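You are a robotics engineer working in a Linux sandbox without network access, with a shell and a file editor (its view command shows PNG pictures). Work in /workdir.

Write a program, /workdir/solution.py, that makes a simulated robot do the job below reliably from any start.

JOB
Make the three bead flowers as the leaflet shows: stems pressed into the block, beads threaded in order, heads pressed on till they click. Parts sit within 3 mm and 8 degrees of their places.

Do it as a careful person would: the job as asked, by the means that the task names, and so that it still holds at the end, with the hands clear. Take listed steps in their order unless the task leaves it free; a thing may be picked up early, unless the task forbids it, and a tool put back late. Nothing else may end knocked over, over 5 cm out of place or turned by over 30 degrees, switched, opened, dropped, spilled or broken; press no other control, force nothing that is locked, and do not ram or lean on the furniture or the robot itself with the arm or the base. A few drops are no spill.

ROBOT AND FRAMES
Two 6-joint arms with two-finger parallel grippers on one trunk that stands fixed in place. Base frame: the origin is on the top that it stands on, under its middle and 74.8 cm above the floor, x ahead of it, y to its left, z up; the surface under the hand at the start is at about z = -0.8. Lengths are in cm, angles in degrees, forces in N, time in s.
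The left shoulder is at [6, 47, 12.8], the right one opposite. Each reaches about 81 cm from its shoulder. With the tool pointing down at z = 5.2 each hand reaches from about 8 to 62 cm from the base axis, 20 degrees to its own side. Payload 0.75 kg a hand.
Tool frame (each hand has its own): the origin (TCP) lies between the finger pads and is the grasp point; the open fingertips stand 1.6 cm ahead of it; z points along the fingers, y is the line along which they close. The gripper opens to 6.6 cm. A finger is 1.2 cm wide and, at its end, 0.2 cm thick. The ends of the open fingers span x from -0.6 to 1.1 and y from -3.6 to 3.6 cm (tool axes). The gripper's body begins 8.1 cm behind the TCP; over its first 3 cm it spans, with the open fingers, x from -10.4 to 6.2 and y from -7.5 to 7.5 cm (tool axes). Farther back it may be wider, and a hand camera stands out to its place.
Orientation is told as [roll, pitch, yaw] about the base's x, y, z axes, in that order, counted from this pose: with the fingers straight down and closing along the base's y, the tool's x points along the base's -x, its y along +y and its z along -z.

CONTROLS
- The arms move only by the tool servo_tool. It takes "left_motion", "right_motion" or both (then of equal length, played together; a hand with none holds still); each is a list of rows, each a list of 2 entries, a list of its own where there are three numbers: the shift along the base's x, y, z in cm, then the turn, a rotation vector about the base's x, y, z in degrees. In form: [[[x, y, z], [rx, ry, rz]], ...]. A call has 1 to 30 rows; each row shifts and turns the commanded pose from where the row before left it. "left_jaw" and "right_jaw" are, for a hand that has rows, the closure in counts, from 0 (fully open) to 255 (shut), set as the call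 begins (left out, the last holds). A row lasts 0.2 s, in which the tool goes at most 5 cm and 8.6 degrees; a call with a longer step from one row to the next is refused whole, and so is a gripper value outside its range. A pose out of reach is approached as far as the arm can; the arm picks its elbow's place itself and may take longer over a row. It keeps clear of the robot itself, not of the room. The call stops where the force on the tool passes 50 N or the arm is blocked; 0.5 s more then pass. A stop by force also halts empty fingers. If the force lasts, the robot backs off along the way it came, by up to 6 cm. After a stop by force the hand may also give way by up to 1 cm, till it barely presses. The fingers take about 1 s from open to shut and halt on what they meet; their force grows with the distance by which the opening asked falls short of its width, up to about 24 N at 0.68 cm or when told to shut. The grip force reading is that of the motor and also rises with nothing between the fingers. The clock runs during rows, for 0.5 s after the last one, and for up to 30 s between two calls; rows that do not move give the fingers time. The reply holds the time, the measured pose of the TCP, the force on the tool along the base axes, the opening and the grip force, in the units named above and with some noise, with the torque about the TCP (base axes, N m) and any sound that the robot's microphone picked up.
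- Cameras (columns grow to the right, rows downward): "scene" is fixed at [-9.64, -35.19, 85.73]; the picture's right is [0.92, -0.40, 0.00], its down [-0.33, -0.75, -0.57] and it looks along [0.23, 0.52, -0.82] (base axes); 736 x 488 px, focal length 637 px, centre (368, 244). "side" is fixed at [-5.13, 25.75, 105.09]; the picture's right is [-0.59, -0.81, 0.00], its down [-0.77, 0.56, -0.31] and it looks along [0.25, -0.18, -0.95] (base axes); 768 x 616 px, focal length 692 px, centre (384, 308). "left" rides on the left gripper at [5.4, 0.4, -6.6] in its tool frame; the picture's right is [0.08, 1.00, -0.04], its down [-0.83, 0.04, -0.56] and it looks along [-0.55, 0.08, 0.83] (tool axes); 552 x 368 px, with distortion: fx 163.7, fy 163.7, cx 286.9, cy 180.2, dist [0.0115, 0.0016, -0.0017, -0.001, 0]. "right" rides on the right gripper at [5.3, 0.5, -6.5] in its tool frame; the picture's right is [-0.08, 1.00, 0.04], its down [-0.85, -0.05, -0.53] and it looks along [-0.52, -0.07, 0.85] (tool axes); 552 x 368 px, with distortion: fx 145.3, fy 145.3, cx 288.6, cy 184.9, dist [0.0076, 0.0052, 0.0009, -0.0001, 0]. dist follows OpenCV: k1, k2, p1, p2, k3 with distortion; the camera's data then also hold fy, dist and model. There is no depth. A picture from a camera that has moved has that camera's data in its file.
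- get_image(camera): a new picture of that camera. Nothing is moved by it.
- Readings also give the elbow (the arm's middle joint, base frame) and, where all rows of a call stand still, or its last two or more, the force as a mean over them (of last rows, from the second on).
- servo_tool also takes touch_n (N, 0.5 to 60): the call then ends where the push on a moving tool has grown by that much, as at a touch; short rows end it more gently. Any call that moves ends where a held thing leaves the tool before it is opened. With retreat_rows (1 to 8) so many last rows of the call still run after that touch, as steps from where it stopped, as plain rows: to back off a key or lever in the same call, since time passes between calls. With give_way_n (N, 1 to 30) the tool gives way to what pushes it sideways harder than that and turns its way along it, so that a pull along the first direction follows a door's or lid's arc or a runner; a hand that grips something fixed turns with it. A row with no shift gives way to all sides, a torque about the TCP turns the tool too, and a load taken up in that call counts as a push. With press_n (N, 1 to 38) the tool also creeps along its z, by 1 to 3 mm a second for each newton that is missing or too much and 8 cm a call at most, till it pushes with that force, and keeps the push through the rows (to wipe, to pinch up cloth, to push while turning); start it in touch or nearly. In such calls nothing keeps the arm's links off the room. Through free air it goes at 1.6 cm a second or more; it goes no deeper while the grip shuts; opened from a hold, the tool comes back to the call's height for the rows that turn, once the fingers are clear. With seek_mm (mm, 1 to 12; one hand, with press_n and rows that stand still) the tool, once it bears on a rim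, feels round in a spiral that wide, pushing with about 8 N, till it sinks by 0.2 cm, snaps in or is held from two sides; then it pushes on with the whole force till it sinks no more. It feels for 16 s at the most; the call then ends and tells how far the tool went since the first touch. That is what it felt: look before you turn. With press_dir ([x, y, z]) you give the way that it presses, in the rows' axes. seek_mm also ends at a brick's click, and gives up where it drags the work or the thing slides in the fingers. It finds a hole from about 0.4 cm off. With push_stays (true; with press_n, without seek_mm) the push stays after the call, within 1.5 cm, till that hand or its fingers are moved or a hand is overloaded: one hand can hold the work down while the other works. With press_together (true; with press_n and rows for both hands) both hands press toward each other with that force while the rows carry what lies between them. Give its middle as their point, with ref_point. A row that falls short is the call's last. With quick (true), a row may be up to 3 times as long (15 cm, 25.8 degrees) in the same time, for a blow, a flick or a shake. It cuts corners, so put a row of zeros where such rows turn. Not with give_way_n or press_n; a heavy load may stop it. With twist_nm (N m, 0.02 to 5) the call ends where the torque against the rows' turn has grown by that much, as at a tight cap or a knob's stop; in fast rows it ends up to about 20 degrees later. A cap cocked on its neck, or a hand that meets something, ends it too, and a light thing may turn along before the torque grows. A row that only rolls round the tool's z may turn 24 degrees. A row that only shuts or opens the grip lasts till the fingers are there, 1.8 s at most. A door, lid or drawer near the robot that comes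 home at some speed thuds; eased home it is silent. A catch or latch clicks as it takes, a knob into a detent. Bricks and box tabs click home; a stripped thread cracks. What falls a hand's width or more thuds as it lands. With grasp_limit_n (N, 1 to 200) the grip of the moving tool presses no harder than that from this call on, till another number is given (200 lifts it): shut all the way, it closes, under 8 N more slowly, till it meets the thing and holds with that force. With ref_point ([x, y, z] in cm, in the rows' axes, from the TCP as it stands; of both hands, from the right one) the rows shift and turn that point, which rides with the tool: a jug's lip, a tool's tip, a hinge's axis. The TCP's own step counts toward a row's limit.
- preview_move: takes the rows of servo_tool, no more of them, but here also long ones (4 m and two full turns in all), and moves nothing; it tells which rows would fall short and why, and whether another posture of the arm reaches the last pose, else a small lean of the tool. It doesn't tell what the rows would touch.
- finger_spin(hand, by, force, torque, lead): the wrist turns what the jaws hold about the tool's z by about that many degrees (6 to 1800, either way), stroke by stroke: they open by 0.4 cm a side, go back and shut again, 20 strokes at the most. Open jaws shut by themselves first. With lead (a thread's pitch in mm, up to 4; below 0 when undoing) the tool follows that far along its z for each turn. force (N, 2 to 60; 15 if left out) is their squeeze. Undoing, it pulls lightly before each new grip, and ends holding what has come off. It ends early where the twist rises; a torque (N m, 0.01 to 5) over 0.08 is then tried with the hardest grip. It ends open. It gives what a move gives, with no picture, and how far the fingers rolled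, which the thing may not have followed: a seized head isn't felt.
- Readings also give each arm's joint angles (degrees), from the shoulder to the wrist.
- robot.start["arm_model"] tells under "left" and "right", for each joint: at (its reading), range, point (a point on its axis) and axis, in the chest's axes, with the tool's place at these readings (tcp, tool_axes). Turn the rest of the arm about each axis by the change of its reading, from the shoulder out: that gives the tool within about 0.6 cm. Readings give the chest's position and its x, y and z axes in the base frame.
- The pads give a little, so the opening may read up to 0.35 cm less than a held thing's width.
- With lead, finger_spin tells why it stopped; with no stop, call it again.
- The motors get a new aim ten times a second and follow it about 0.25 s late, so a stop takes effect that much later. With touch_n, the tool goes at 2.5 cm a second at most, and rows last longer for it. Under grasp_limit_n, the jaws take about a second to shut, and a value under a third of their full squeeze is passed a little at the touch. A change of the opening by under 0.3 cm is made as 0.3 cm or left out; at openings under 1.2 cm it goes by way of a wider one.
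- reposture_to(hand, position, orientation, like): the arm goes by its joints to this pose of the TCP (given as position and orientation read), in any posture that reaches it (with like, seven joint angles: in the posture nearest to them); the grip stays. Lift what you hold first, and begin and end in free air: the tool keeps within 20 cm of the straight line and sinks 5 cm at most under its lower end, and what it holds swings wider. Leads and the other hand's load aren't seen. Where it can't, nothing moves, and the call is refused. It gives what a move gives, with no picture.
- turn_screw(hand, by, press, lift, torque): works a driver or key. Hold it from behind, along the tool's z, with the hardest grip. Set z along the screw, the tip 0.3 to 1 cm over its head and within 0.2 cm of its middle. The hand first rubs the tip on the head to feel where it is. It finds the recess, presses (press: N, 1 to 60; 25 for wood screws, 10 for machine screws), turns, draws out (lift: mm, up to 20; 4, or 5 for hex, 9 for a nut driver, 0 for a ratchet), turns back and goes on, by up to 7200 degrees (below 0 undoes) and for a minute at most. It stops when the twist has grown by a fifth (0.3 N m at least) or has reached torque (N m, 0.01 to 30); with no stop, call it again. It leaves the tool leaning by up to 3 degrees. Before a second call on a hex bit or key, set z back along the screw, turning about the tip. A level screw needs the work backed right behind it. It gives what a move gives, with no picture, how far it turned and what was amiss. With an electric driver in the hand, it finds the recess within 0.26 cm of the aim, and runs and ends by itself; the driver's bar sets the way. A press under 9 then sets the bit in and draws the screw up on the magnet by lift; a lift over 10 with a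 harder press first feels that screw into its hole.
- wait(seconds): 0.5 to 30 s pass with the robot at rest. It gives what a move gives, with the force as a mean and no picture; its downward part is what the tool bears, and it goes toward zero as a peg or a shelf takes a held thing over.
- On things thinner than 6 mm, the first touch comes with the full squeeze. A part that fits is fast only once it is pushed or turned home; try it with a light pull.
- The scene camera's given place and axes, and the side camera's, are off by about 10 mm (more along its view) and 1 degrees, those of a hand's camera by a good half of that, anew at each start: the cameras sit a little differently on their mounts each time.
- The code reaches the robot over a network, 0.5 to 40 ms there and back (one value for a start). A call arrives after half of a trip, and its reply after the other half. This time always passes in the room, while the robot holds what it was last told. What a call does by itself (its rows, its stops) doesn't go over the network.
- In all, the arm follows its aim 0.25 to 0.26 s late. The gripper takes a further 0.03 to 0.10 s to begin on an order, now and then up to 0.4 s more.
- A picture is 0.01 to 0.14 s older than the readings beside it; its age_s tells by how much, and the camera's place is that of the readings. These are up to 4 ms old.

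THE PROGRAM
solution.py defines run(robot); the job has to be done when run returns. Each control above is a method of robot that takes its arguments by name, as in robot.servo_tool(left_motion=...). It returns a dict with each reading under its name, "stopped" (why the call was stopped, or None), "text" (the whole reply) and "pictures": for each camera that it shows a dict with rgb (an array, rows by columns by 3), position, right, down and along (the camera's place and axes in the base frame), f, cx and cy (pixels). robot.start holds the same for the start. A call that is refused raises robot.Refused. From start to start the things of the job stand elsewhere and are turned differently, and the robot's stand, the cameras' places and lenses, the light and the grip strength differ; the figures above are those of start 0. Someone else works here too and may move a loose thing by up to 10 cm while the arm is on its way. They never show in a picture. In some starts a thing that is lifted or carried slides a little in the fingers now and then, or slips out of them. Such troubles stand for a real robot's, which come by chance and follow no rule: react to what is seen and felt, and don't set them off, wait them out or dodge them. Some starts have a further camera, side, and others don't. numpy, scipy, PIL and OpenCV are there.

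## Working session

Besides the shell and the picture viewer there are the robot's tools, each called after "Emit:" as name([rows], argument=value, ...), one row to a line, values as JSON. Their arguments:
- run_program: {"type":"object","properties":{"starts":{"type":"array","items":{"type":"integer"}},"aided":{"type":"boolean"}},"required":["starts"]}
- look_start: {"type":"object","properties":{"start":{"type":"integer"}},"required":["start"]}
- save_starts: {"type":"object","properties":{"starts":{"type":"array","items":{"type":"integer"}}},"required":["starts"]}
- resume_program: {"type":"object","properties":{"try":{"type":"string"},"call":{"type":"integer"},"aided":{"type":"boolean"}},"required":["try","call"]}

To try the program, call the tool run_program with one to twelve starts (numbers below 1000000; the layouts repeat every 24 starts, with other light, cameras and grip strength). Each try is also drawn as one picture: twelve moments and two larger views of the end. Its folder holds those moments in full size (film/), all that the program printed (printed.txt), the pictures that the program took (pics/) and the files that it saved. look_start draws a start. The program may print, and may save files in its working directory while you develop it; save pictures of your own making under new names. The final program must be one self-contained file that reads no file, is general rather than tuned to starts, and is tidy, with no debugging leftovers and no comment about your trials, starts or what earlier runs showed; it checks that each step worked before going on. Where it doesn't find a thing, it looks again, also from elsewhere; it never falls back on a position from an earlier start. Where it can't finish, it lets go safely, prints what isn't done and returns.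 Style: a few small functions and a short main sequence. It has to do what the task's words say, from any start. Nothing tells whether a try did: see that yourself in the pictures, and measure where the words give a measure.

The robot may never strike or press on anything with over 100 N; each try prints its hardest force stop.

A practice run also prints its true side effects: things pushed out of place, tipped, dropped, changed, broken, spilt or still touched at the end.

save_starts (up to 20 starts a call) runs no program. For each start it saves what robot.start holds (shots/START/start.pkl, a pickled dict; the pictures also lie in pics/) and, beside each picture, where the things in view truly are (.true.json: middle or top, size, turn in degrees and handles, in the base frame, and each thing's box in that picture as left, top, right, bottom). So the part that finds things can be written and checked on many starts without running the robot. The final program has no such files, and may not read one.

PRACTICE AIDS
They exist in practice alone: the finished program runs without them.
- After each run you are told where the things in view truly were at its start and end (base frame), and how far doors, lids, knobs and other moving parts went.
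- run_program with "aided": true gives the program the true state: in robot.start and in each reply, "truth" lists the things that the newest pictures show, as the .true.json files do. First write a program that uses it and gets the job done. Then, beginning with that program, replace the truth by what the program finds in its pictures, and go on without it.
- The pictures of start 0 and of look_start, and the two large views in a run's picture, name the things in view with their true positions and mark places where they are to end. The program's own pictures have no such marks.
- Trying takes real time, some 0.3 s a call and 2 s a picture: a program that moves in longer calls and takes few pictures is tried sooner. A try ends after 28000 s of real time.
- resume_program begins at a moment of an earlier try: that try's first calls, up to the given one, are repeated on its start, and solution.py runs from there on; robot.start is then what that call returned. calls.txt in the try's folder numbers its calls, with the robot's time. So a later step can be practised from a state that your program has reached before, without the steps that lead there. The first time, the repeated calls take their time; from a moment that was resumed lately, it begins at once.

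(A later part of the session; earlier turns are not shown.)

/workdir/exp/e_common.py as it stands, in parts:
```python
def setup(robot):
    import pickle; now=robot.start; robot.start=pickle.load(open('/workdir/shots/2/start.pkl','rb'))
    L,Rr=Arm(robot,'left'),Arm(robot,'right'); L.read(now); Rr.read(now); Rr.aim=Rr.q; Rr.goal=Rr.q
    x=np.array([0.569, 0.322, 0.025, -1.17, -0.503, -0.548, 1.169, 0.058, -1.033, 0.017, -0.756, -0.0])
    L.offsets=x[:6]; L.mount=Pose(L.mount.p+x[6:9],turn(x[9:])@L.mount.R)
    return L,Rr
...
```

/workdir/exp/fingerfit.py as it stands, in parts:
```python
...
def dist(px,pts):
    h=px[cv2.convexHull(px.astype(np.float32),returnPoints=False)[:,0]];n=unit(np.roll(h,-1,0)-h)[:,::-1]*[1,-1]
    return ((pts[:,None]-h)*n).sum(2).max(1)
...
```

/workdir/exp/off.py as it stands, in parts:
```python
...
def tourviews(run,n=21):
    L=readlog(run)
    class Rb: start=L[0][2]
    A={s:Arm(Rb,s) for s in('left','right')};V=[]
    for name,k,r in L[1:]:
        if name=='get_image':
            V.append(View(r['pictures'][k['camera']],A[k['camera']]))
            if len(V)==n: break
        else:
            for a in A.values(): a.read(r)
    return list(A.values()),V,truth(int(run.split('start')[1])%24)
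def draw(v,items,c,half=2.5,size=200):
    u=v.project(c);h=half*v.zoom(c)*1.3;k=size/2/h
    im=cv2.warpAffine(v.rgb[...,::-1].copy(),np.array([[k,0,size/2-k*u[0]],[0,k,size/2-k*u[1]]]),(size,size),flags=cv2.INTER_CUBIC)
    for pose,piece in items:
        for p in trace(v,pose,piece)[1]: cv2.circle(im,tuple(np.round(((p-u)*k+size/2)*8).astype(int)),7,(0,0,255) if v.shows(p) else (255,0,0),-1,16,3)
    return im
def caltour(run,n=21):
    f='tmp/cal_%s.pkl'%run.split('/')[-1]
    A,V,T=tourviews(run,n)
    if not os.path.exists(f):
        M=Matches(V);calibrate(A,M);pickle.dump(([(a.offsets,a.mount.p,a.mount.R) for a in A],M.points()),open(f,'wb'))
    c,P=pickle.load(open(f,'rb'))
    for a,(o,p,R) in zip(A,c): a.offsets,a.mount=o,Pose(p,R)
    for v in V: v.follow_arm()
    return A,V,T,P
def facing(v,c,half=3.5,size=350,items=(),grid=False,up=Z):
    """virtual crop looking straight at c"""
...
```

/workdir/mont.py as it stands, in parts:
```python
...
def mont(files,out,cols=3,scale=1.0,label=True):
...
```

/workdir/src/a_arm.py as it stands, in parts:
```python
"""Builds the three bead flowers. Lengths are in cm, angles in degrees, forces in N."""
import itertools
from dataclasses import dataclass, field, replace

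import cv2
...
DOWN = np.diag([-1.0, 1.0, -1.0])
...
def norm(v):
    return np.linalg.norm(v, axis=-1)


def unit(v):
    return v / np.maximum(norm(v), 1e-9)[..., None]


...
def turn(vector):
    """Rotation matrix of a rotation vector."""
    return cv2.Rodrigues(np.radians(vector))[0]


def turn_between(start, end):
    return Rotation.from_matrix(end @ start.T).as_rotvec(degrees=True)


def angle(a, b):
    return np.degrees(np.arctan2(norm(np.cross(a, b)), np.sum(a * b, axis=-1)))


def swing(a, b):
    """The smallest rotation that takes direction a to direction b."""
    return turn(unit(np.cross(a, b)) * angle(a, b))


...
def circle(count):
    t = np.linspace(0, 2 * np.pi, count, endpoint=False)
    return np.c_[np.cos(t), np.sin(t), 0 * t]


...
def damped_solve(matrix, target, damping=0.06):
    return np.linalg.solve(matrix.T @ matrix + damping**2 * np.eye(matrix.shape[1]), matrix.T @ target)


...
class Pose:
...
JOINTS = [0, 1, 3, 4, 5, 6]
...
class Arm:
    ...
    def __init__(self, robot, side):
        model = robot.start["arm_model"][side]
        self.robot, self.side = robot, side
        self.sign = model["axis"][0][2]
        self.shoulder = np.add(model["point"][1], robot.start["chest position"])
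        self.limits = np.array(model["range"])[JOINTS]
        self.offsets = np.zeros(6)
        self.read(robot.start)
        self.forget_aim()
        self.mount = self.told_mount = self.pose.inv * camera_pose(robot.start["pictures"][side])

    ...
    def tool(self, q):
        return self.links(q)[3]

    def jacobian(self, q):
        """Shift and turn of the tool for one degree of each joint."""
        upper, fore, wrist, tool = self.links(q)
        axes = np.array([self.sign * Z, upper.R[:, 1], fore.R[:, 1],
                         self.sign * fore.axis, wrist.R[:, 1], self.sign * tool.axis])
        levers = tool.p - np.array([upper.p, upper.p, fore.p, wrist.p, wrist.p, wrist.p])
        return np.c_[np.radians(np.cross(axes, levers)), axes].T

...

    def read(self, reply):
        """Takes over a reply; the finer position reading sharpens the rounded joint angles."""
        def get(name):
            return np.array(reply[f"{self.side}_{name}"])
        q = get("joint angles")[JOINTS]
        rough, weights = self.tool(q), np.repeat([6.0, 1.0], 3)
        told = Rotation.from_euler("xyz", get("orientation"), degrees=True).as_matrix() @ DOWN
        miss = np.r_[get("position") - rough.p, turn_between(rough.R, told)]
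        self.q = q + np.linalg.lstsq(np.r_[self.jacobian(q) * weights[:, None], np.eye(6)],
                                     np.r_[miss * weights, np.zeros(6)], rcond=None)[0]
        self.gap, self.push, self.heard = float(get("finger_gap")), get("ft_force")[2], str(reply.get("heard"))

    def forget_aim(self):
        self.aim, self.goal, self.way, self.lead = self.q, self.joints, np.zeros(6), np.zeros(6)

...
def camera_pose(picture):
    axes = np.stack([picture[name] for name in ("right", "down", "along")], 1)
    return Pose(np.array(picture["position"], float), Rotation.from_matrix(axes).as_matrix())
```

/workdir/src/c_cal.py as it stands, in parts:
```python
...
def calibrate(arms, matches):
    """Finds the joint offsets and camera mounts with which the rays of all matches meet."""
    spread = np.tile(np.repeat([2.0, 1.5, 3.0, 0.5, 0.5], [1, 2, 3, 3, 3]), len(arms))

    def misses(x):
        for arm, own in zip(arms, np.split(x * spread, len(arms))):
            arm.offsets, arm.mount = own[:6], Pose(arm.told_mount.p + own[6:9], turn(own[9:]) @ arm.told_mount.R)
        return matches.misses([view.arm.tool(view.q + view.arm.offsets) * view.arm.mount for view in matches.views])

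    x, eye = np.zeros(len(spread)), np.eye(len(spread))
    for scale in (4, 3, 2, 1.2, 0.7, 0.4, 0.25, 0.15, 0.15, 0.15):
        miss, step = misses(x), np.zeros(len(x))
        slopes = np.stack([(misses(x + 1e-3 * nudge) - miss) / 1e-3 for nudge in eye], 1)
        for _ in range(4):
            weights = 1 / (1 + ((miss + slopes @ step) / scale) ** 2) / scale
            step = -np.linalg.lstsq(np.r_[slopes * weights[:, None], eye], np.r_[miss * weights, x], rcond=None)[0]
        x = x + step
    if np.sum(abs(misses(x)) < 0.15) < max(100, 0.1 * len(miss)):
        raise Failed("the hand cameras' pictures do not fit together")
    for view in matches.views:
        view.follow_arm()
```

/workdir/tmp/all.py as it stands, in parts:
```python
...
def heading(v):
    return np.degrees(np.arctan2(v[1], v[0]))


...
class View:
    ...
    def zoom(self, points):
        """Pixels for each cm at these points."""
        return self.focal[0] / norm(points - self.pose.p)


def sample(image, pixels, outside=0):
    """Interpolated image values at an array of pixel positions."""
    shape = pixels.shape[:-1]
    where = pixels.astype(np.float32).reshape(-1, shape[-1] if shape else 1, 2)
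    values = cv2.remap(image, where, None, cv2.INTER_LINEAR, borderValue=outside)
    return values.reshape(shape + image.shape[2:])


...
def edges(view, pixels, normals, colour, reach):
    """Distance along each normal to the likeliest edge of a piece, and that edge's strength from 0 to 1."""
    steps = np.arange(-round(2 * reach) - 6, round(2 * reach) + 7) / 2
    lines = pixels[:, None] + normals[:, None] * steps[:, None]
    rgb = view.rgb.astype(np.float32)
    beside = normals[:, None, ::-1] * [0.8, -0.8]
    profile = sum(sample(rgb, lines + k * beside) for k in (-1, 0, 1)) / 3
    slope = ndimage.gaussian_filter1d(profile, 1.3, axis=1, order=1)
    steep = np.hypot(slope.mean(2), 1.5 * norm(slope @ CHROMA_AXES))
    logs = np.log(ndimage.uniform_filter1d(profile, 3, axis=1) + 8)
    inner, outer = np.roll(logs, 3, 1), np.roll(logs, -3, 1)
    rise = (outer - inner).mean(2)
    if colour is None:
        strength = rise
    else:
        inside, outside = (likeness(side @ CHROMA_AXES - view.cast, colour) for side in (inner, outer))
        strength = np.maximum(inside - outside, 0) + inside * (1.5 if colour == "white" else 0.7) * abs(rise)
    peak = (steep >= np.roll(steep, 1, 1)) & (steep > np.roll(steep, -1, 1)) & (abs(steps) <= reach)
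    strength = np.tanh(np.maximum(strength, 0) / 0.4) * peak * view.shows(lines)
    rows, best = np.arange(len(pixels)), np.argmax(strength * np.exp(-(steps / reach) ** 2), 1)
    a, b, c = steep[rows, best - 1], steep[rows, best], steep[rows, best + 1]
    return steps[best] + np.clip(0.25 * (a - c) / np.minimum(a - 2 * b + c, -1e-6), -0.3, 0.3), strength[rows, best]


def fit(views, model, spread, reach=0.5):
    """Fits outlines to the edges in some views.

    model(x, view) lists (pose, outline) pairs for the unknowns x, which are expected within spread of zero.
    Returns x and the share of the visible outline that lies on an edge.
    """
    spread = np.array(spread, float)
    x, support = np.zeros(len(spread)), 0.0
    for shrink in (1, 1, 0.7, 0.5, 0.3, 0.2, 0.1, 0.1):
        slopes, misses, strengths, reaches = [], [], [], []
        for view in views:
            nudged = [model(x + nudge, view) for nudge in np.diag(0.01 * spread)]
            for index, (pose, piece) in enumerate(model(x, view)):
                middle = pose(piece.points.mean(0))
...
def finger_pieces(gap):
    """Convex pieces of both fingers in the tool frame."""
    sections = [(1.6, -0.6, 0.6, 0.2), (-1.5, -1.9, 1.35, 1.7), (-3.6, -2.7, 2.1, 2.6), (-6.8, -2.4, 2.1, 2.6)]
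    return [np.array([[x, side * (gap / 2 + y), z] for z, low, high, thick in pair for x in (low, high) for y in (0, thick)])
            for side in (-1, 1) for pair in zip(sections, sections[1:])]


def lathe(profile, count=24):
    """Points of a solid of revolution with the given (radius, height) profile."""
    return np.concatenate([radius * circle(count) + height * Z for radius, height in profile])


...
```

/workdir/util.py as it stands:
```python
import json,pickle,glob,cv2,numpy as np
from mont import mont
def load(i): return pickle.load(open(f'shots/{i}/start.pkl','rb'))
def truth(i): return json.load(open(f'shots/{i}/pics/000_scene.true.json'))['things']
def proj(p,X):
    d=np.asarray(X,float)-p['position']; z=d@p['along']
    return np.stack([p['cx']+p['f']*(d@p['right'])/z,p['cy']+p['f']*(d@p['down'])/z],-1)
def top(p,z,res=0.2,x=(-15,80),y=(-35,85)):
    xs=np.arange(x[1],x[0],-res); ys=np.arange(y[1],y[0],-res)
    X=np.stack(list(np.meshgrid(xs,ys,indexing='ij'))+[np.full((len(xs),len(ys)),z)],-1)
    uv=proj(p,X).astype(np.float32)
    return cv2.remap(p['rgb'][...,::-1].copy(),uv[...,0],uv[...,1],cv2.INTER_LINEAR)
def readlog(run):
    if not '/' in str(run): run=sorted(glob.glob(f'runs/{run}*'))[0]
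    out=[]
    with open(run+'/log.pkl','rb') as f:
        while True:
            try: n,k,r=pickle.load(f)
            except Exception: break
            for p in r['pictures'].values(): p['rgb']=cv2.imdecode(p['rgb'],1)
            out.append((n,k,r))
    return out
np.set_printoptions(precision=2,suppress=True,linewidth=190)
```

View /workdir/tmp/a.png

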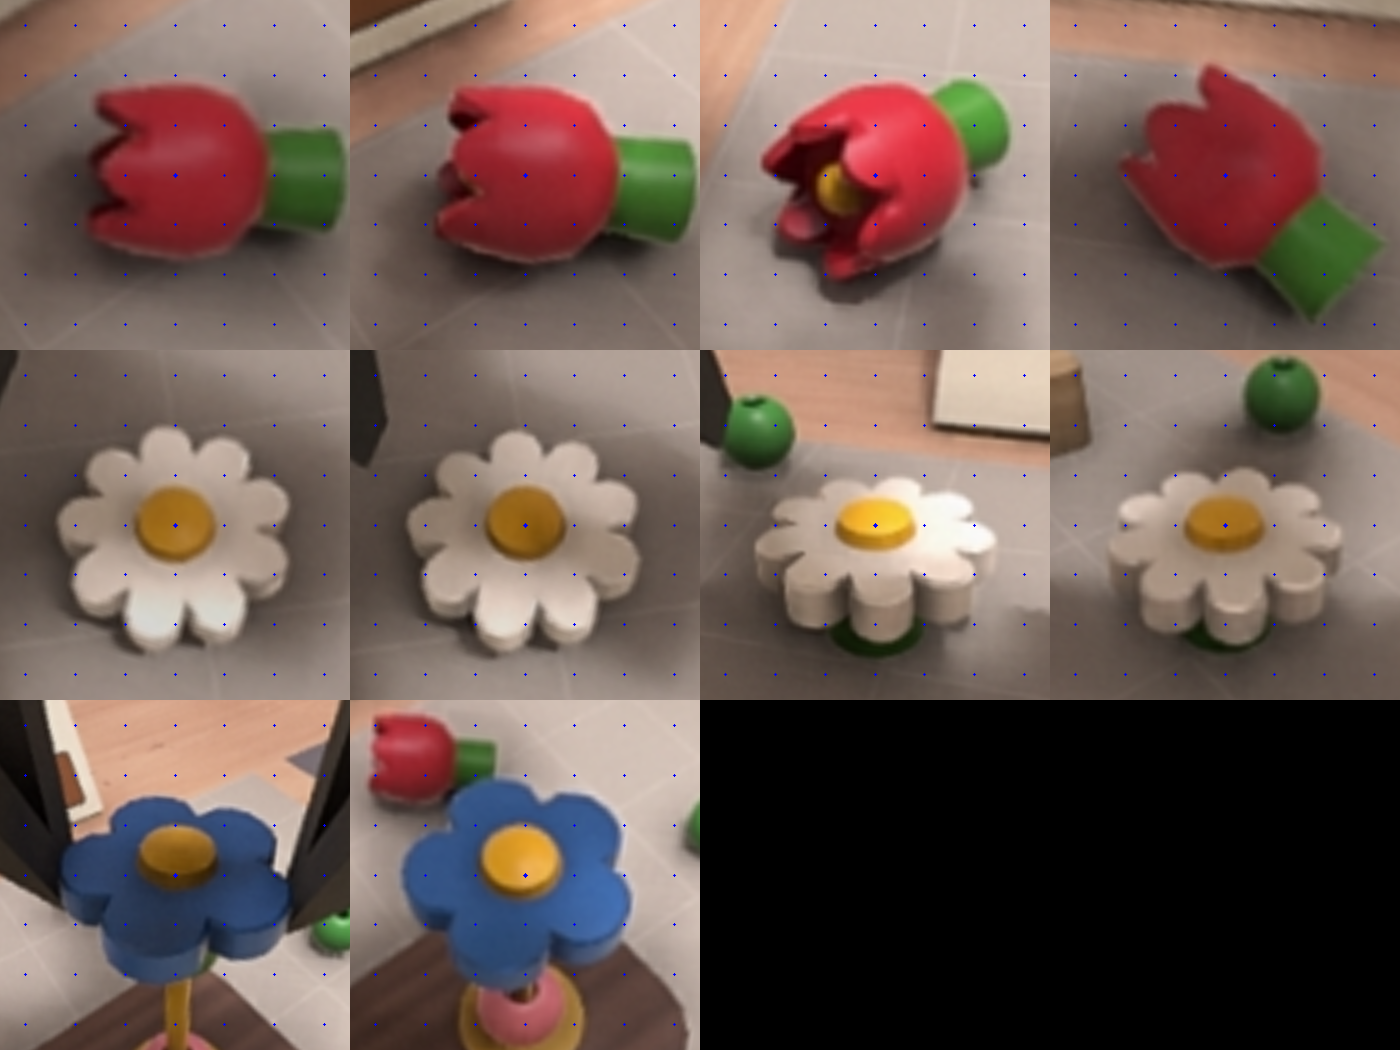

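```bash
cd /workdir && cat > src/b_view.py <<'E'


# ---------------------------------------------------------------- pictures

CHROMA_AXES = unit(np.array([[1, -1, 0], [1, 1, -2]])).T.astype(np.float32)
FINGER_GREY = np.array([1.09, 1.0, 0.93])
# Hue, usual saturation and hue tolerance in log-chroma space.
COLOURS = {"green": (146, 0.42, 45), "teal": (-151, 0.45, 35), "blue": (-112, 0.45, 35), "purple": (-55, 0.38, 38),
           "pink": (-4, 0.24, 45), "red": (28, 0.85, 30), "orange": (63, 0.75, 32), "yellow": (85, 0.85, 28)}


class View:
    """A hand camera's picture and the place that it was taken from."""

    def __init__(self, picture, arm):
        self.rgb, self.arm, self.gap = picture["rgb"], arm, arm.gap
        self.size = np.array(self.rgb.shape[1::-1])
        self.focal = np.array([picture["f"], picture.get("fy", picture["f"])])
        self.middle = np.array([picture["cx"], picture["cy"]]) - 0.5
        self.dist = np.array(picture.get("dist", np.zeros(5)))
        self.q = arm.sharpened(arm.q, camera_pose(picture) * arm.told_mount.inv)
        self.follow_arm()

    def follow_arm(self):
        """Applies the arm's calibration to the camera's place and colours, and masks the fingers."""
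        self.tool = self.arm.tool(self.q + self.arm.offsets)
        self.pose = self.tool * self.arm.mount
        self.colours = np.minimum(self.rgb * self.arm.balance, 255).astype(np.float32)
        self.hidden = np.zeros(self.rgb.shape[:2], np.uint8)
        for piece in finger_pieces(self.gap):
            self.hide(self.tool(piece))

    def hide(self, points):
        """Masks a convex thing."""
        points = points[(points - self.pose.p) @ self.pose.axis > 0.2]
        if len(points):
            pixels = np.clip(self.project(points), -2000, 3000).astype(np.float32)
            cv2.fillConvexPoly(self.hidden, np.round(8 * cv2.convexHull(pixels)).astype(np.int32), 1, shift=3)

    def project(self, points):
        local = (np.asarray(points) - self.pose.p) @ self.pose.R
        xy = local[..., :2] / np.maximum(local[..., 2:], 0.2)
        k1, k2, p1, p2 = self.dist[:4]
        x, y = np.clip(xy[..., 0], -3, 3), np.clip(xy[..., 1], -3, 3)
        r2 = np.minimum(x * x + y * y, 1.1 * np.sum((self.size / 2 / self.focal) ** 2))
        skew = np.stack([2 * p1 * x * y + p2 * (r2 + 2 * x * x), p1 * (r2 + 2 * y * y) + 2 * p2 * x * y], -1)
        return (xy * (1 + k1 * r2 + k2 * r2 * r2)[..., None] + skew) * self.focal + self.middle

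    def local_rays(self, pixels):
        matrix = np.r_[np.c_[np.diag(self.focal), self.middle], [Z]]
        xy = cv2.undistortPoints(np.array(pixels, float).reshape(-1, 1, 2), matrix, self.dist)[:, 0]
        return unit(np.c_[xy, np.ones(len(xy))])

    def shows(self, pixels):
        return sample(self.hidden, pixels, outside=1) == 0

    def zoom(self, points):
        """Pixels for each cm at these points."""
        return self.focal[0] / norm(points - self.pose.p)


def look(arm):
    """Takes a picture once the hand has come to rest."""
    time.sleep(0.4)
    return View(arm.robot.get_image(camera=arm.side)["pictures"][arm.side], arm)


def finger_pieces(gap):
    """Convex pieces of both fingers in the tool frame."""
    sections = [(1.6, -0.2, 0.9, 0.2), (-1.5, -0.9, 1.6, 1.4), (-3.6, -2.0, 2.2, 2.6), (-6.8, -2.4, 2.2, 2.6)]
    return [np.array([[x, side * (gap / 2 + y), z] for z, *xs, thick in pair for x in xs for y in (0, thick)])
            for side in (-1, 1) for pair in zip(sections, sections[1:])]


def sample(image, pixels, outside=0):
    """Interpolated image values at an array of pixel positions."""
    shape = pixels.shape[:-1]
    where = pixels.astype(np.float32).reshape(-1, shape[-1] if shape else 1, 2)
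    values = cv2.remap(image, where, None, cv2.INTER_LINEAR, borderValue=outside)
    return values.reshape(shape + image.shape[2:])


def logs(rgb):
    return np.log(rgb + 8)


def likeness(rgb, colour):
    """How well pixels match a colour: 0 is not at all, 1 is fully."""
    chroma = logs(rgb) @ CHROMA_AXES
    if colour == "white":
        return np.clip(1.4 - norm(chroma) / 0.16, 0, 1)
    hue, saturation, tolerance = COLOURS[colour]
    along, across = np.moveaxis(chroma @ turn(Z * hue)[:2, :2].astype(np.float32), -1, 0)
    off = np.degrees(np.arctan2(across, along)) / tolerance
    return np.clip(along / saturation, 0, 1.2) * np.clip(1 - off**2, 0, 1)


# ---------------------------------------------------------------- fitting outlines

@dataclass
class Piece:
    """A convex piece of a thing. A mark lies on the other pieces and faces one way; a hole is a colourless mark."""
    points: np.ndarray
    colour: str = None
    faces: np.ndarray = None


def trace(view, pieces):
    """For each visible (pose, piece): its index, points along its outline, their pixels and outward normals."""
    loops = []
    for index, (pose, piece) in enumerate(pieces):
        if piece.faces is None or angle(pose.R @ piece.faces, view.pose.p - pose(piece.points[0])) < 72:
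            pixels = view.project(pose(piece.points))
            loop = cv2.convexHull(pixels.astype(np.float32), returnPoints=False)[:, 0]
            steps = np.diff(pixels[np.r_[loop, loop[0]]], axis=0)
            loops.append((index, pose, piece, loop, pixels[loop], norm(steps), unit(steps)[:, ::-1] * [1, -1]))
    for index, pose, piece, loop, _, lengths, normals in loops:
        way = np.r_[0, np.cumsum(lengths)]
        spots = np.linspace(0, way[-1], int(np.clip(way[-1] / 2, 14, 160)), endpoint=False)
        points = np.stack([np.interp(spots, way, column) for column in piece.points[np.r_[loop, loop[0]]].T], 1)
        pixels = view.project(pose(points))
        normals = normals[np.minimum(np.searchsorted(way, spots, "right"), len(loop)) - 1]
        seen = view.shows(pixels + 1.5 * normals)
        for other, _, cover, _, corners, _, sides in loops:
            if other != index and cover.faces is None and piece.faces is None:
                seen &= np.max((pixels + normals) @ sides.T - np.sum(corners * sides, 1), 1) > 0
        if seen.sum() >= 3:
            yield index, points[seen], pixels[seen], normals[seen]


def edges(view, pixels, normals, colour, reach):
    """Distance along each normal to the likeliest edge of a piece, and that edge's strength from 0 to 1."""
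    steps = np.arange(-round(2 * reach) - 6, round(2 * reach) + 7) / 2
    lines = pixels[:, None] + normals[:, None] * steps[:, None]
    beside = normals[:, None, ::-1] * [0.8, -0.8]
    profile = sum(sample(view.colours, lines + k * beside) for k in (-1, 0, 1)) / 3
    slope = ndimage.gaussian_filter1d(profile, 1.3, axis=1, order=1)
    steep = np.hypot(slope.mean(2), 1.5 * norm(slope @ CHROMA_AXES))
    profile = ndimage.uniform_filter1d(profile, 3, axis=1)
    light = logs(profile).mean(2)
    rise = np.roll(light, -3, 1) - np.roll(light, 3, 1)
    if colour is None:
        strength = rise
    else:
        like = likeness(profile, colour)
        inside, outside = np.roll(like, 3, 1), np.roll(like, -3, 1)
        strength = np.maximum(inside - outside, 0) + inside * (1.5 if colour == "white" else 0.7) * abs(rise)
    peak = (steep >= np.roll(steep, 1, 1)) & (steep > np.roll(steep, -1, 1)) & (abs(steps) <= reach)
    strength = np.tanh(np.maximum(strength, 0) / 0.4) * peak * view.shows(lines)
    rows, best = np.arange(len(pixels)), np.argmax(strength * np.exp(-(steps / reach) ** 2), 1)
    a, b, c = steep[rows, best - 1], steep[rows, best], steep[rows, best + 1]
    return steps[best] + np.clip(0.25 * (a - c) / np.minimum(a - 2 * b + c, -1e-6), -0.3, 0.3), strength[rows, best]


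def fit(views, model, spread, reach=0.5):
    """Fits outlines to the edges in some views.

    model(x, view) lists (pose, piece) pairs for the unknowns x, which are expected within spread of zero.
    Returns x and, for each piece, how many of its outline's points lie on an edge and how many are in sight.
    """
    spread = np.array(spread, float)
    x = np.zeros(len(spread))
    counts = np.zeros((2, len(model(x, None))))
    for shrink in (1, 1, 0.7, 0.45, 0.25, 0.1, 0.1):
        rows = []
        for view in views:
            pieces, nudged = model(x, view), [model(x + nudge, view) for nudge in np.diag(0.01 * spread)]
            for index, points, pixels, normals in trace(view, pieces):
                span = np.clip(shrink * reach * view.zoom(pieces[index][0](points.mean(0))), 1.5, 40)
                moved = view.project([other[index][0](points) for other in nudged])
                rows.append((100 * np.sum((moved - pixels) * normals, 2).T,
                             *edges(view, pixels, normals, pieces[index][1].colour, span),
                             np.full(len(points), span), np.full(len(points), index)))
        if not rows:
            return x, 0 * counts
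        slopes, misses, strengths, reaches, owners = map(np.concatenate, zip(*rows))
        step, weights = np.zeros(len(x)), strengths / reaches
        for _ in range(4):
            step = np.linalg.lstsq(np.r_[slopes * weights[:, None], np.eye(len(x))],
                                   np.r_[misses * weights, -x / spread], rcond=None)[0]
            weights = strengths / reaches / np.sqrt(1 + (4 * (misses - slopes @ step) / reaches) ** 2)
        x = x + step * spread
        hits = (abs(misses - slopes @ step) < 1.1) * np.minimum(2 * strengths, 1)
        counts = np.array([np.bincount(owners, w, counts.shape[1]) for w in (hits, None)], float)
    return x, counts


def lathe(profile, count=24):
    """Points of a solid of revolution with the given (radius, height) profile."""
    return np.concatenate([radius * circle(count) + height * Z for radius, height in profile])
E
python3 - <<'E'
import re
s=open('/workdir/src/a_arm.py').read()
a=s.index('    def read(self, reply):');b=s.index('    def forget_aim')
s=s[:a]+'''    def sharpened(self, q, told):
        """Rounded joint readings, made finer by the reading of the tool's pose."""
        rough, weights = self.tool(q), np.repeat([20.0, 3.0], 3)
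        miss = np.r_[told.p - rough.p, turn_between(rough.R, told.R)]
        return q + damped_solve(self.jacobian(q) * weights[:, None], miss * weights, 1)

    def read(self, reply):
        def get(name):
            return np.array(reply[f"{self.side}_{name}"])
        told = Pose(get("position"), Rotation.from_euler("xyz", get("orientation"), degrees=True).as_matrix() @ DOWN)
        self.q = self.sharpened(get("joint angles")[JOINTS], told)
        self.gap, self.push, self.heard = float(get("finger_gap")), get("ft_force")[2], str(reply.get("heard"))

'''+s[b:]
s=s.replace("self.offsets = np.zeros(6)","self.offsets, self.balance = np.zeros(6), np.ones(3)").replace("import itertools\n","import itertools\nimport time\n")
open('/workdir/src/a_arm.py','w').write(s)
s=open('/workdir/src/c_cal.py').read()
s=s.replace('''    for view in matches.views:
        view.follow_arm()
''','''    for arm in arms:
        balance_colours(arm, [view for view in matches.views if view.arm is arm])
    for view in matches.views:
        view.follow_arm()


def balance_colours(arm, views):
    """Takes a camera's colour cast from its grey fingers."""
    pixels = np.median([view.rgb[views[0].hidden > 0] for view in views], 0)
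    gains = FINGER_GREY / pixels[pixels.sum(1) <= np.percentile(pixels.sum(1), 60)].mean(0)
    arm.balance = gains / gains.min()
''')
open('/workdir/src/c_cal.py','w').write(s)
s=open('/workdir/exp/off.py').read()
s=s.replace("(a.offsets,a.mount.p,a.mount.R)","(a.offsets,a.mount.p,a.mount.R,a.balance)").replace("(o,p,R) in zip(A,c): a.offsets,a.mount=o,Pose(p,R)","(o,p,R,b) in zip(A,c): a.offsets,a.mount,a.balance=o,Pose(p,R),b")
s=s.replace('''    for pose,piece in items:
        pts,px,_=trace(v,pose,piece)
''','''    for i,pts,px,_ in trace(v,items):
        pose=items[i][0]
''')
a=s.index('def draw(');b=s.index('def caltour');s=s[:a]+s[b:]
open('/workdir/exp/off.py','w').write(s)
E
rm tmp/cal_*; cat > tmp/t.py <<'E'
exec(open('exp/off.py').read())
exec(open('exp/e_common.py').read())
def getv(run):
    L=readlog(run)
    class Rb: start=L[0][2]
    A,R=setup(Rb);V=[];A.balance=np.array([1,1.08,1.12])
    for name,k,r in L[1:]:
        if name=='get_image':
            if k['camera']=='left': V.append(View(r['pictures']['left'],A))
        else: A.read(r)
    return V
V=getv('020');W=getv('019');print([(w.tool.p,w.gap) for w in W]);print(readlog('020')[2][2]['text'][:330])
s=1.036;cyl=lathe([(1,0),(1,1)]);ims=[]
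def flower(n,col,c,m0,vs):
    best=None
    for yaw in np.arange(3)*120/n:
        def model(x,v):
            r,rho,lo,hi,rc,top=(m0+x[4:])*s;P=Pose(c+x[:3],turn(Z*(yaw+x[3])))
            return [(P*Pose(d*r+Z*lo,np.diag([rho,rho,hi-lo])),Piece(cyl,col)) for d in circle(n)]+[(P*Pose(Z*lo,np.diag([r,r,hi-lo])),Piece(cyl,col)),(P*Pose(Z*hi,np.diag([rc,rc,top-hi])),Piece(lathe([(1,0),(.93,.6),(.5,.9),(0,1)]),'yellow',Z))]
        x,cn=fit(vs,model,[.5,.5,.01,10]+[.3]*6,.5);sc=cn[0].sum()/cn[1].sum()
        if not best or sc>best[0]: best=sc,x,model(x,None)
    print(col,best[0],best[1][:4],m0+best[1][4:]);ims.extend(facing(v,c+2*Z,3,300,best[2]) for v in vs)
flower(9,'white',np.array([40.4,30.44,-.4]),np.array([1.72,.55,1.2,2.05,.78,2.5]),V[6:10])
flower(5,'blue',np.array([40,3.2,-.4]),np.array([1.3,.97,1.45,2.4,.78,2.9]),[w for w in W if w.gap>6][:4])
hs=np.array([1.4,1.7,2.2,3.0,3.8,4.7]);r0=np.array([.9,1.28,1.58,1.7,1.62,1.42]);c=np.array([40.68,-4.48,1.3])
v=V[2];yx=np.argwhere(likeness(v.colours,'green')>.5)[:,::-1];yx=yx[norm(yx-v.project(c))<4*v.zoom(c)];d=v.pose.R@v.local_rays(yx).mean(0);g=v.pose.p+d*(.8-v.pose.p[2])/d[2];R0=swing(Z,unit(c-g))
def model(x,v):
    P=Pose(c+x[:3],turn(x[3:6])@R0*s)*Pose(-3*Z);r=r0+x[6:12]
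    return [(P*Pose(Z*0,np.diag([.96+x[12]]*2+[1.5])),Piece(cyl,'green')),(P*Pose(Z*x[13],np.diag([1+x[6],1+x[6],1+x[7]])),Piece(lathe(zip(r0,hs)),'red'))]
x,cn=fit(V[2:6],model,[.5]*3+[10]*3+[.1]*8,.6);P=model(x,None)[0][0];print(x,cn,P.p,90-angle(P.axis,Z));ims.extend(facing(v,c,3.5,300,model(x,v)) for v in V[2:6])
mont(ims,'tmp/a.png',4)
E
python3 tmp/t.py
```

```text
[]
time: 93.3
left_position: [25.5, 7.92, 26.71]
left_orientation: [-1.6, 1.8, -19.9]
left_ft_force: [0.5, -1.0, 1.8]
left_wrist_torque: [0.03, 0.03, 0.01]
left_finger_gap: 4.41
left_grasp_force: 32.6
left_joint angles: [62.4, 17.2, 0.0, 59.4, 2.5, 103.6, 43.0]
left_elbow: [12.7, 34.11, 39.68]
right_position: [32.0, -42.07, 23.24]

white 0.9287945201923681 [ 0.01 -0.01  0.   -8.64] [1.77 0.51 1.31 2.14 0.77 2.6 ]
blue nan [0. 0. 0. 0.] [1.3  0.97 1.45 2.4  0.78 2.9 ]
[-0.01 -0.14  0.    3.04  1.13 -1.75 -0.04 -0.03  0.    0.    0.    0.    0.03  0.06] [[ 90.71 168.13]
 [101.   214.  ]] [38.61 -6.86  0.67] 11.8306520162118/workdir/tmp/t.py:20: RuntimeWarning: invalid value encountered in scalar divide
  x,cn=fit(vs,model,[.5,.5,.01,10]+[.3]*6,.5);sc=cn[0].sum()/cn[1].sum()
```

View /workdir/tmp/a.png

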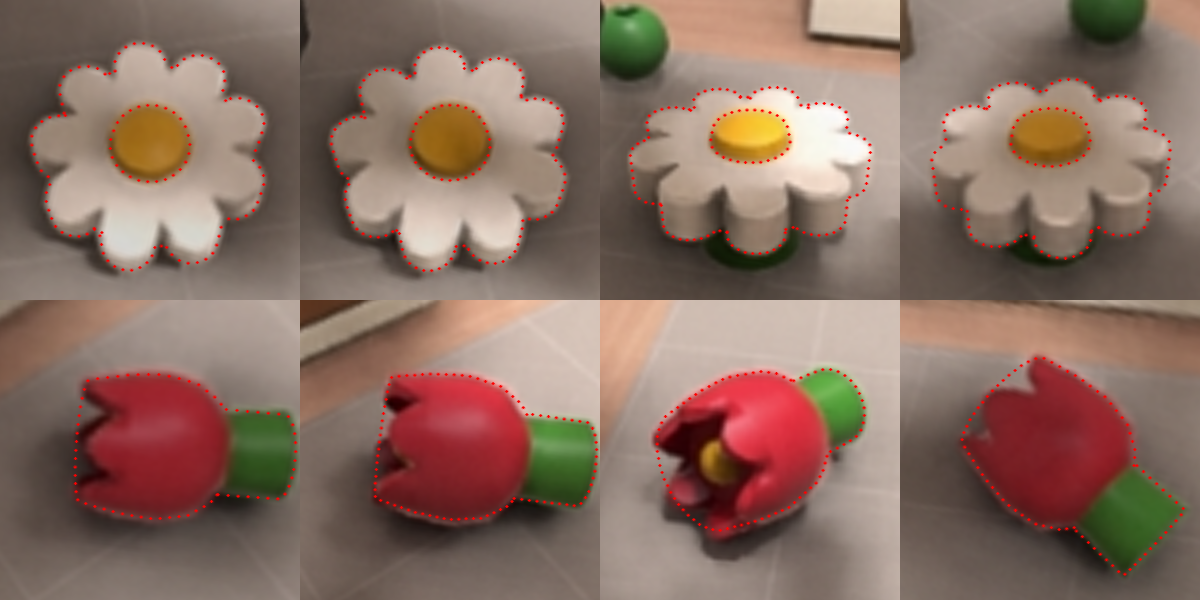

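```bash
cd /workdir
cat > tmp/t.py <<'E'
exec(open('exp/off.py').read())
ims=[];rect=[]
for run in sorted(glob.glob('runs/022*')):
    A,V,T,P=caltour(run)
    im=np.full((330,420,3),255,np.uint8)
    for p in P[P[:,2]>-2]: cv2.circle(im,(int((75-p[1])*3),int((95-p[0])*3)),1,(0,160,0) if p[2]<3.5 else (int(255-p[2]*8),0,int(p[2]*8)),-1)
    Q=P[(P[:,2]>1)&(P[:,0]>35)&(P[:,0]<90)&(P[:,2]<40)];rng=np.random.default_rng(0)
    for k in range(2):
        tri=Q[rng.integers(len(Q),size=(1000,3))];n=unit(np.cross(tri[:,1]-tri[:,0],tri[:,2]-tri[:,0]));n*=-np.sign(n[:,:1]);inl=abs(n@Q.T-np.sum(n*tri[:,0],1)[:,None])<.6;inl[(n[:,2]<.15)|(n[:,2]>.6)]=False
        S=Q[inl[inl.sum(1).argmax()]]
        if len(S)<6: print('  none');break
        c=S.mean(0);n=np.linalg.svd(S-c,full_matrices=False)[2][2];n*=-np.sign(n[0]);r=unit(np.cross(Z,n));u=np.cross(n,r);c=c-u*(c[2]-T[0]['foot_top_z'][0])/u[2]
        a,b=(S-c)@r,(S-c)@u;print(run[-2:],len(S),'lean %.1f head %.0f'%(90-angle(n,Z),heading(-n)),c,np.percentile(a,[0,1,99,100]),np.percentile(b,[0,1,99,100]))
        Q=Q[(Q-c)@r>np.percentile(a,99)+4]
        if run[-2:] in('72','75','79','80'):
            G=c+np.arange(-35,35,.17)[None,:,None]*r+np.arange(42,-3,-.17)[:,None,None]*u;acc=0;W=1e-9
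            for v in V:
                px=v.project(G);w=v.shows(px)*v.zoom(G)**4*(angle(G-v.pose.p,v.pose.axis)<70);acc=acc+sample(v.colours,px)*w[...,None];W=W+w
            rect.append((acc/W[...,None]).astype(np.uint8)[...,::-1].copy())
            for x,y in zip(a,b): cv2.circle(rect[-1],(int((x+35)/.17),int((42-y)/.17)),1,(0,0,255),-1)
    if run[-2:] in('72','75','79','80'): ims.append(im)
mont(ims+rect,'tmp/a.png',4,.9)
E
python3 tmp/t.py
```

```text
72 457 lean 29.7 head -14 [48.79 14.92 -0.8 ] [-14.06 -13.73  28.02  29.92] [ 2.1   2.24 27.57 31.46]
  none
73 464 lean 29.5 head -4 [53.95 12.85 -0.5 ] [-32.38 -20.78  54.43  55.33] [ 2.11  2.19 26.6  26.7 ]Traceback (most recent call last):
  File "/workdir/tmp/t.py", line 9, in <module>
    tri=Q[rng.integers(len(Q),size=(1000,3))];n=unit(np.cross(tri[:,1]-tri[:,0],tri[:,2]-tri[:,0]));n*=-np.sign(n[:,:1]);inl=abs(n@Q.T-np.sum(n*tri[:,0],1)[:,None])<.6;inl[(n[:,2]<.15)|(n[:,2]>.6)]=False
          ~~~~~~~~~~~~^^^^^^^^^^^^^^^^^^^^^^
  File "numpy/random/_generator.pyx", line 677, in numpy.random._generator.Generator.integers
  File "numpy/random/_bounded_integers.pyx", line 1334, in numpy.random._bounded_integers._rand_int64
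ValueError: high <= 0
```

View /workdir/tmp/a.png

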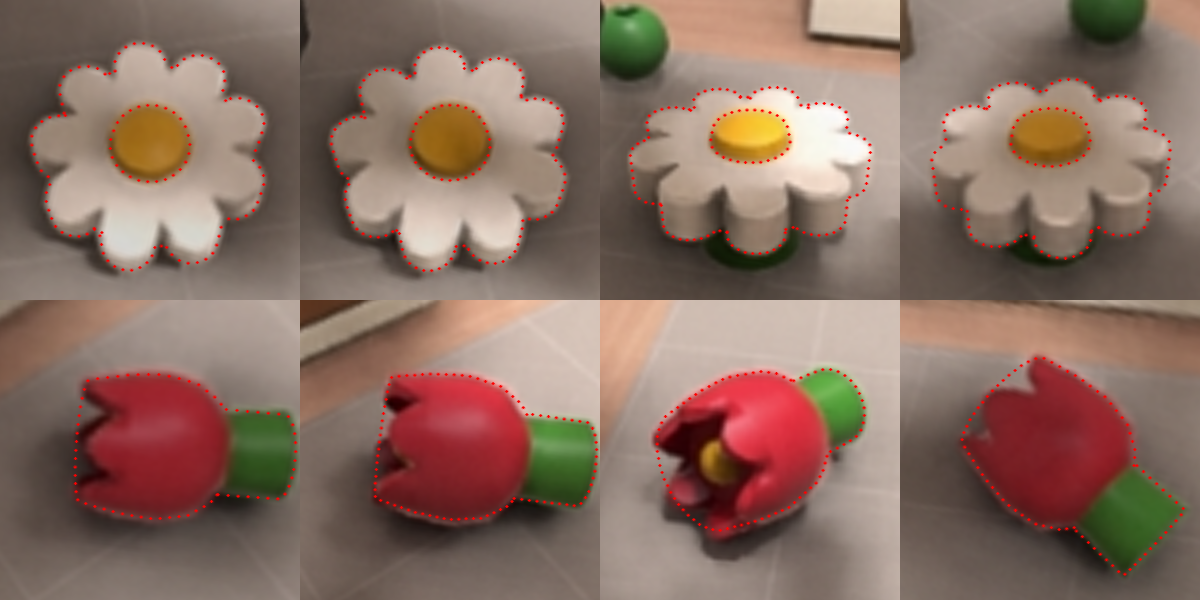

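```bash
cd /workdir && sed -i 's/Q=Q\[(Q-c)@r>np.percentile(a,99)+4\]/Q=Q[Q[:,1]<-24]/; s/    for k in range(2):/    for k in range(2):\n        if len(Q)<6: print("  few");break/; s/(P\[:,2\]>1)/(P[:,2]>3)/' tmp/t.py && python3 tmp/t.py
```

```text
72 436 lean 29.6 head -14 [48.96 15.56 -0.8 ] [-13.4  -13.06  26.35  28.65] [ 4.52  4.59 28.35 31.45]
  few
73 422 lean 29.6 head -4 [54.01 14.09 -0.5 ] [-20.23 -19.56  55.36  56.37] [ 3.91  4.11 26.61 26.71]
73 49 lean 30.3 head -3 [ 50.57 -37.54  -0.5 ] [-4.49 -4.23  4.53  4.65] [ 4.    4.05 15.43 15.43]
74 452 lean 30.4 head -8 [48.76 12.35 -0.4 ] [-16.94 -16.29  68.91  74.39] [ 3.92  3.95 26.9  28.03]
74 30 lean 30.2 head -7 [ 40.6  -44.58  -0.4 ] [-6.7  -6.59 16.33 16.9 ] [ 5.09  5.1  20.25 20.42]
75 654 lean 29.8 head 6 [50.34 25.08 -0.8 ] [-22.46 -21.86  67.65  85.08] [ 4.22  4.72 21.1  22.36]
75 68 lean 28.5 head 6 [ 57.27 -35.17  -0.8 ] [-10.07 -10.06  21.5   24.45] [ 4.28  4.47 19.63 19.69]
76 515 lean 29.9 head -7 [50.89 17.15 -0.3 ] [-16.43 -15.82  60.24  61.88] [ 4.03  4.27 24.06 29.29]
76 44 lean 28.8 head -9 [ 44.15 -39.46  -0.3 ] [-4.07 -3.97 12.14 17.72] [ 3.92  4.15 19.94 20.18]
77 868 lean 30.2 head 9 [45.12 27.04 -0.5 ] [-16.44 -16.13  68.81  81.06] [ 4.21  4.43 23.47 28.98]
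77 61 lean 30.1 head 7 [ 54.59 -33.13  -0.5 ] [-7.78 -7.76 19.75 20.08] [ 4.08  4.08 28.45 28.88]
78 242 lean 29.2 head -13 [48.97 19.83 -0.4 ] [-12.52 -12.49  61.48  67.59] [ 4.73  4.86 24.88 29.5 ]
78 8 lean 28.0 head -17 [ 36.22 -39.41  -0.4 ] [-4.34 -4.28  6.6   6.82] [ 4.59  4.68 23.66 23.69]
79 695 lean 30.2 head -4 [46.41  8.25 -0.6 ] [-26.58 -13.66  50.75  66.  ] [ 4.13  4.25 27.09 28.95]
79 29 lean 29.3 head -7 [ 43.27 -41.7   -0.6 ] [-2.76 -2.73 13.9  15.85] [ 4.39  4.53 21.22 21.22]
80 400 lean 30.5 head -11 [52.37 14.87 -0.3 ] [-19.06 -18.46  54.94  58.81] [ 3.98  4.   23.15 28.39]
80 39 lean 31.1 head -10 [ 42.67 -37.26  -0.3 ] [-3.7  -3.46  5.25  5.93] [ 4.11  4.14 20.72 20.97]
81 649 lean 29.8 head 3 [51.71 24.44 -0.8 ] [-17.78 -16.92  67.62  74.76] [ 4.11  4.52 23.34 28.64]
81 70 lean 29.3 head -1 [ 55.22 -36.11  -0.8 ] [-9.36 -9.25 17.57 18.79] [ 4.68  4.69 21.73 25.74]
82 565 lean 30.3 head -5 [47.72 17.19 -0.5 ] [-16.56 -15.67  58.    76.36] [ 4.15  4.6  25.95 30.35]
82 49 lean 29.6 head -6 [ 42.29 -39.68  -0.5 ] [-4.86 -4.85 18.14 19.2 ] [ 4.22  4.22 24.85 27.58]
83 663 lean 30.2 head 5 [46.94 18.62 -0.6 ] [-22.22 -21.35  63.04  78.6 ] [ 4.09  4.18 21.2  26.56]
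83 114 lean 30.2 head 5 [ 51.94 -36.29  -0.6 ] [-8.75 -8.74 15.52 23.46] [ 4.16  4.23 20.06 20.75]
```

View /workdir/tmp/a.png

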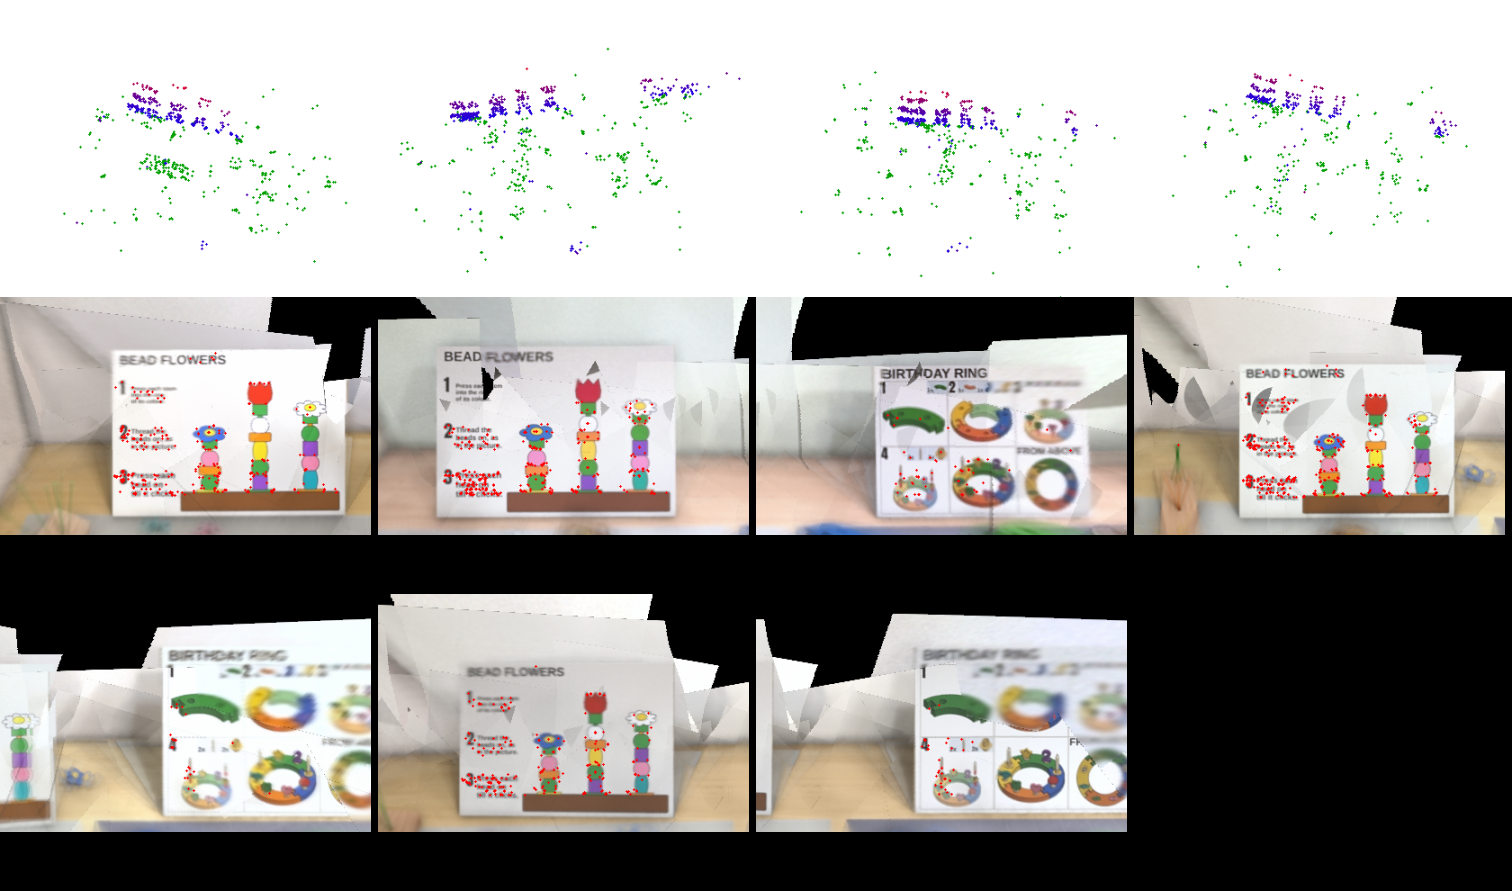

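```bash
cd /workdir
cat exp/shape1.py | head -30; cat exp/old.py | head -20
```

```text
exec(open('exp/old.py').read())
ims=[]
for n in (2,12):
    A,V,T=oldviews(n);s=T[0]['size'][0]/22;z0=T[0]['foot_top_z'][0];print('scale',s,T[13]['size'][2]/s,T[15]['size'][2]/s,np.array(T[14]['size'])/s,np.array(T[0]['size'])/s,V[0].cast)
    near=lambda c,k=14:sorted([v for v in V if v.shows(v.project(c+2.5*circle(8))).all() and angle(v.pose.p-c,Z)<55],key=lambda v:norm(v.pose.p-c))[:k]
    for k,col,R,H,r in ((1,'green',1.25,1.05,.68),(12,'green',1.25,1.05,.68),(10,'pink',1.25,1.05,.68),(8,'white',1.25,1.05,.68),(2,'orange',1.5,.6,1.499),(6,'yellow',1,1.3,.7),(9,'teal',1,1.3,.7)):
        c=np.array(T[k]['centre']);vs=near(c)
        if len(vs)<3: continue
        body=Outline(lathe([(np.sqrt(R*R-(R*R-r*r)*t*t),H*t) for t in np.linspace(-1,1,9)]),col);hole=Outline(.45*circle(24),None,Z)
        m=lambda x,v:[(Pose(c+x[:3],s*np.diag([1+x[3],1+x[3],1+x[4]])),body),(Pose(c+x[:3]+Z*s*(H+x[5]),s*(1+x[6])*np.eye(3)),hole)]
        x,sup=fit(vs,m,[.5,.5,.5,.1,.1,.3,.3]);print(col,len(vs),x[:3],'R %.3f H %.3f holez %.3f holer %.3f'%(R*(1+x[3]),H*(1+x[4]),H+x[5],.45*(1+x[6])),'%.2f'%sup);ims.append(draw(vs[0],m(x,0),c))
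    d=turn(Z*T[0]['yaw'])@X
    for k,col in ((-1,'yellow'),(0,'green'),(1,'orange')):
        c=flat(np.array(T[0]['centre']))+d*k*6.5*s+Z*(z0+3.2*s);vs=near(c);ring=Outline(1.8*circle(32),col);hole=Outline(.35*circle(24),None,Z)
        m=lambda x,v:[(Pose(c+x[:3],s*(1+x[3])*np.eye(3)),ring),(Pose(c+x[:3]+Z*x[4],s*(1+x[5])*np.eye(3)),hole)]
        x,sup=fit(vs,m,[.5,.5,.5,.1,.3,.3],.8);print(col,c+x[:3],x[:3],1.8*(1+x[3]),x[4],.35*(1+x[5]),sup);ims.append(draw(vs[0],m(x,0),c))
    v=V[5];im=v.rgb[...,::-1].copy();im[cv2.morphologyEx(v.hidden,cv2.MORPH_GRADIENT,np.ones((2,2)))>0]=(0,0,255);cv2.imwrite(f'tmp/f{n}.png',im)
mont(ims,'tmp/a.png',9);mont(['tmp/f2.png','tmp/f12.png'],'tmp/b.png',2,1.5)
import sys;sys.path.insert(0,'.')
from util import *
exec(open('src/a_arm.py').read()+open('src/b_view.py').read())
CAL={2:[0.569, 0.322, 0.025, -1.17, -0.503, -0.548, 1.169, 0.058, -1.033, 0.017, -0.756, -0.0],12:[-2.304, -0.214, 0.505, 5.886, -0.202, 1.908, -0.235, 0.084, 0.308, -0.256, 0.073, -0.0]}
def oldviews(n):
    class Rb: start=load(n)
    A=Arm(Rb,'left');x=np.array(CAL[n]);A.offsets=x[:6];A.mount=Pose(A.mount.p+x[6:9],turn(x[9:])@A.mount.R);V=[]
    for e in pickle.load(open(f'runs/004_start{n}/log.pkl','rb')):
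        if e['kind']=='pic' and e['cam']=='left': A.read(e['r']);V.append(View(e['pic'],A))
    g=lattice(np.arange(22,44),np.arange(0,40),[-.5]);c=np.median(np.concatenate([sample(v.chroma,v.project(g))[v.shows(v.project(g))] for v in V]),0)
    for v in V:v.cast=c
    return A,V,truth(n)
def draw(v,items,c,half=2.5,size=200):
    u=v.project(c);h=half*v.zoom(c)*1.3;k=size/2/h
    im=cv2.warpAffine(v.rgb[...,::-1].copy(),np.array([[k,0,size/2-k*u[0]],[0,k,size/2-k*u[1]]]),(size,size),flags=cv2.INTER_CUBIC)
    for pose,piece in items:
        for p in trace(v,pose,piece)[1]: cv2.circle(im,tuple(np.round(((p-u)*k+size/2)*8).astype(int)),7,(0,0,255) if v.shows(p) else (255,0,0),-1,16,3)
    return im
```

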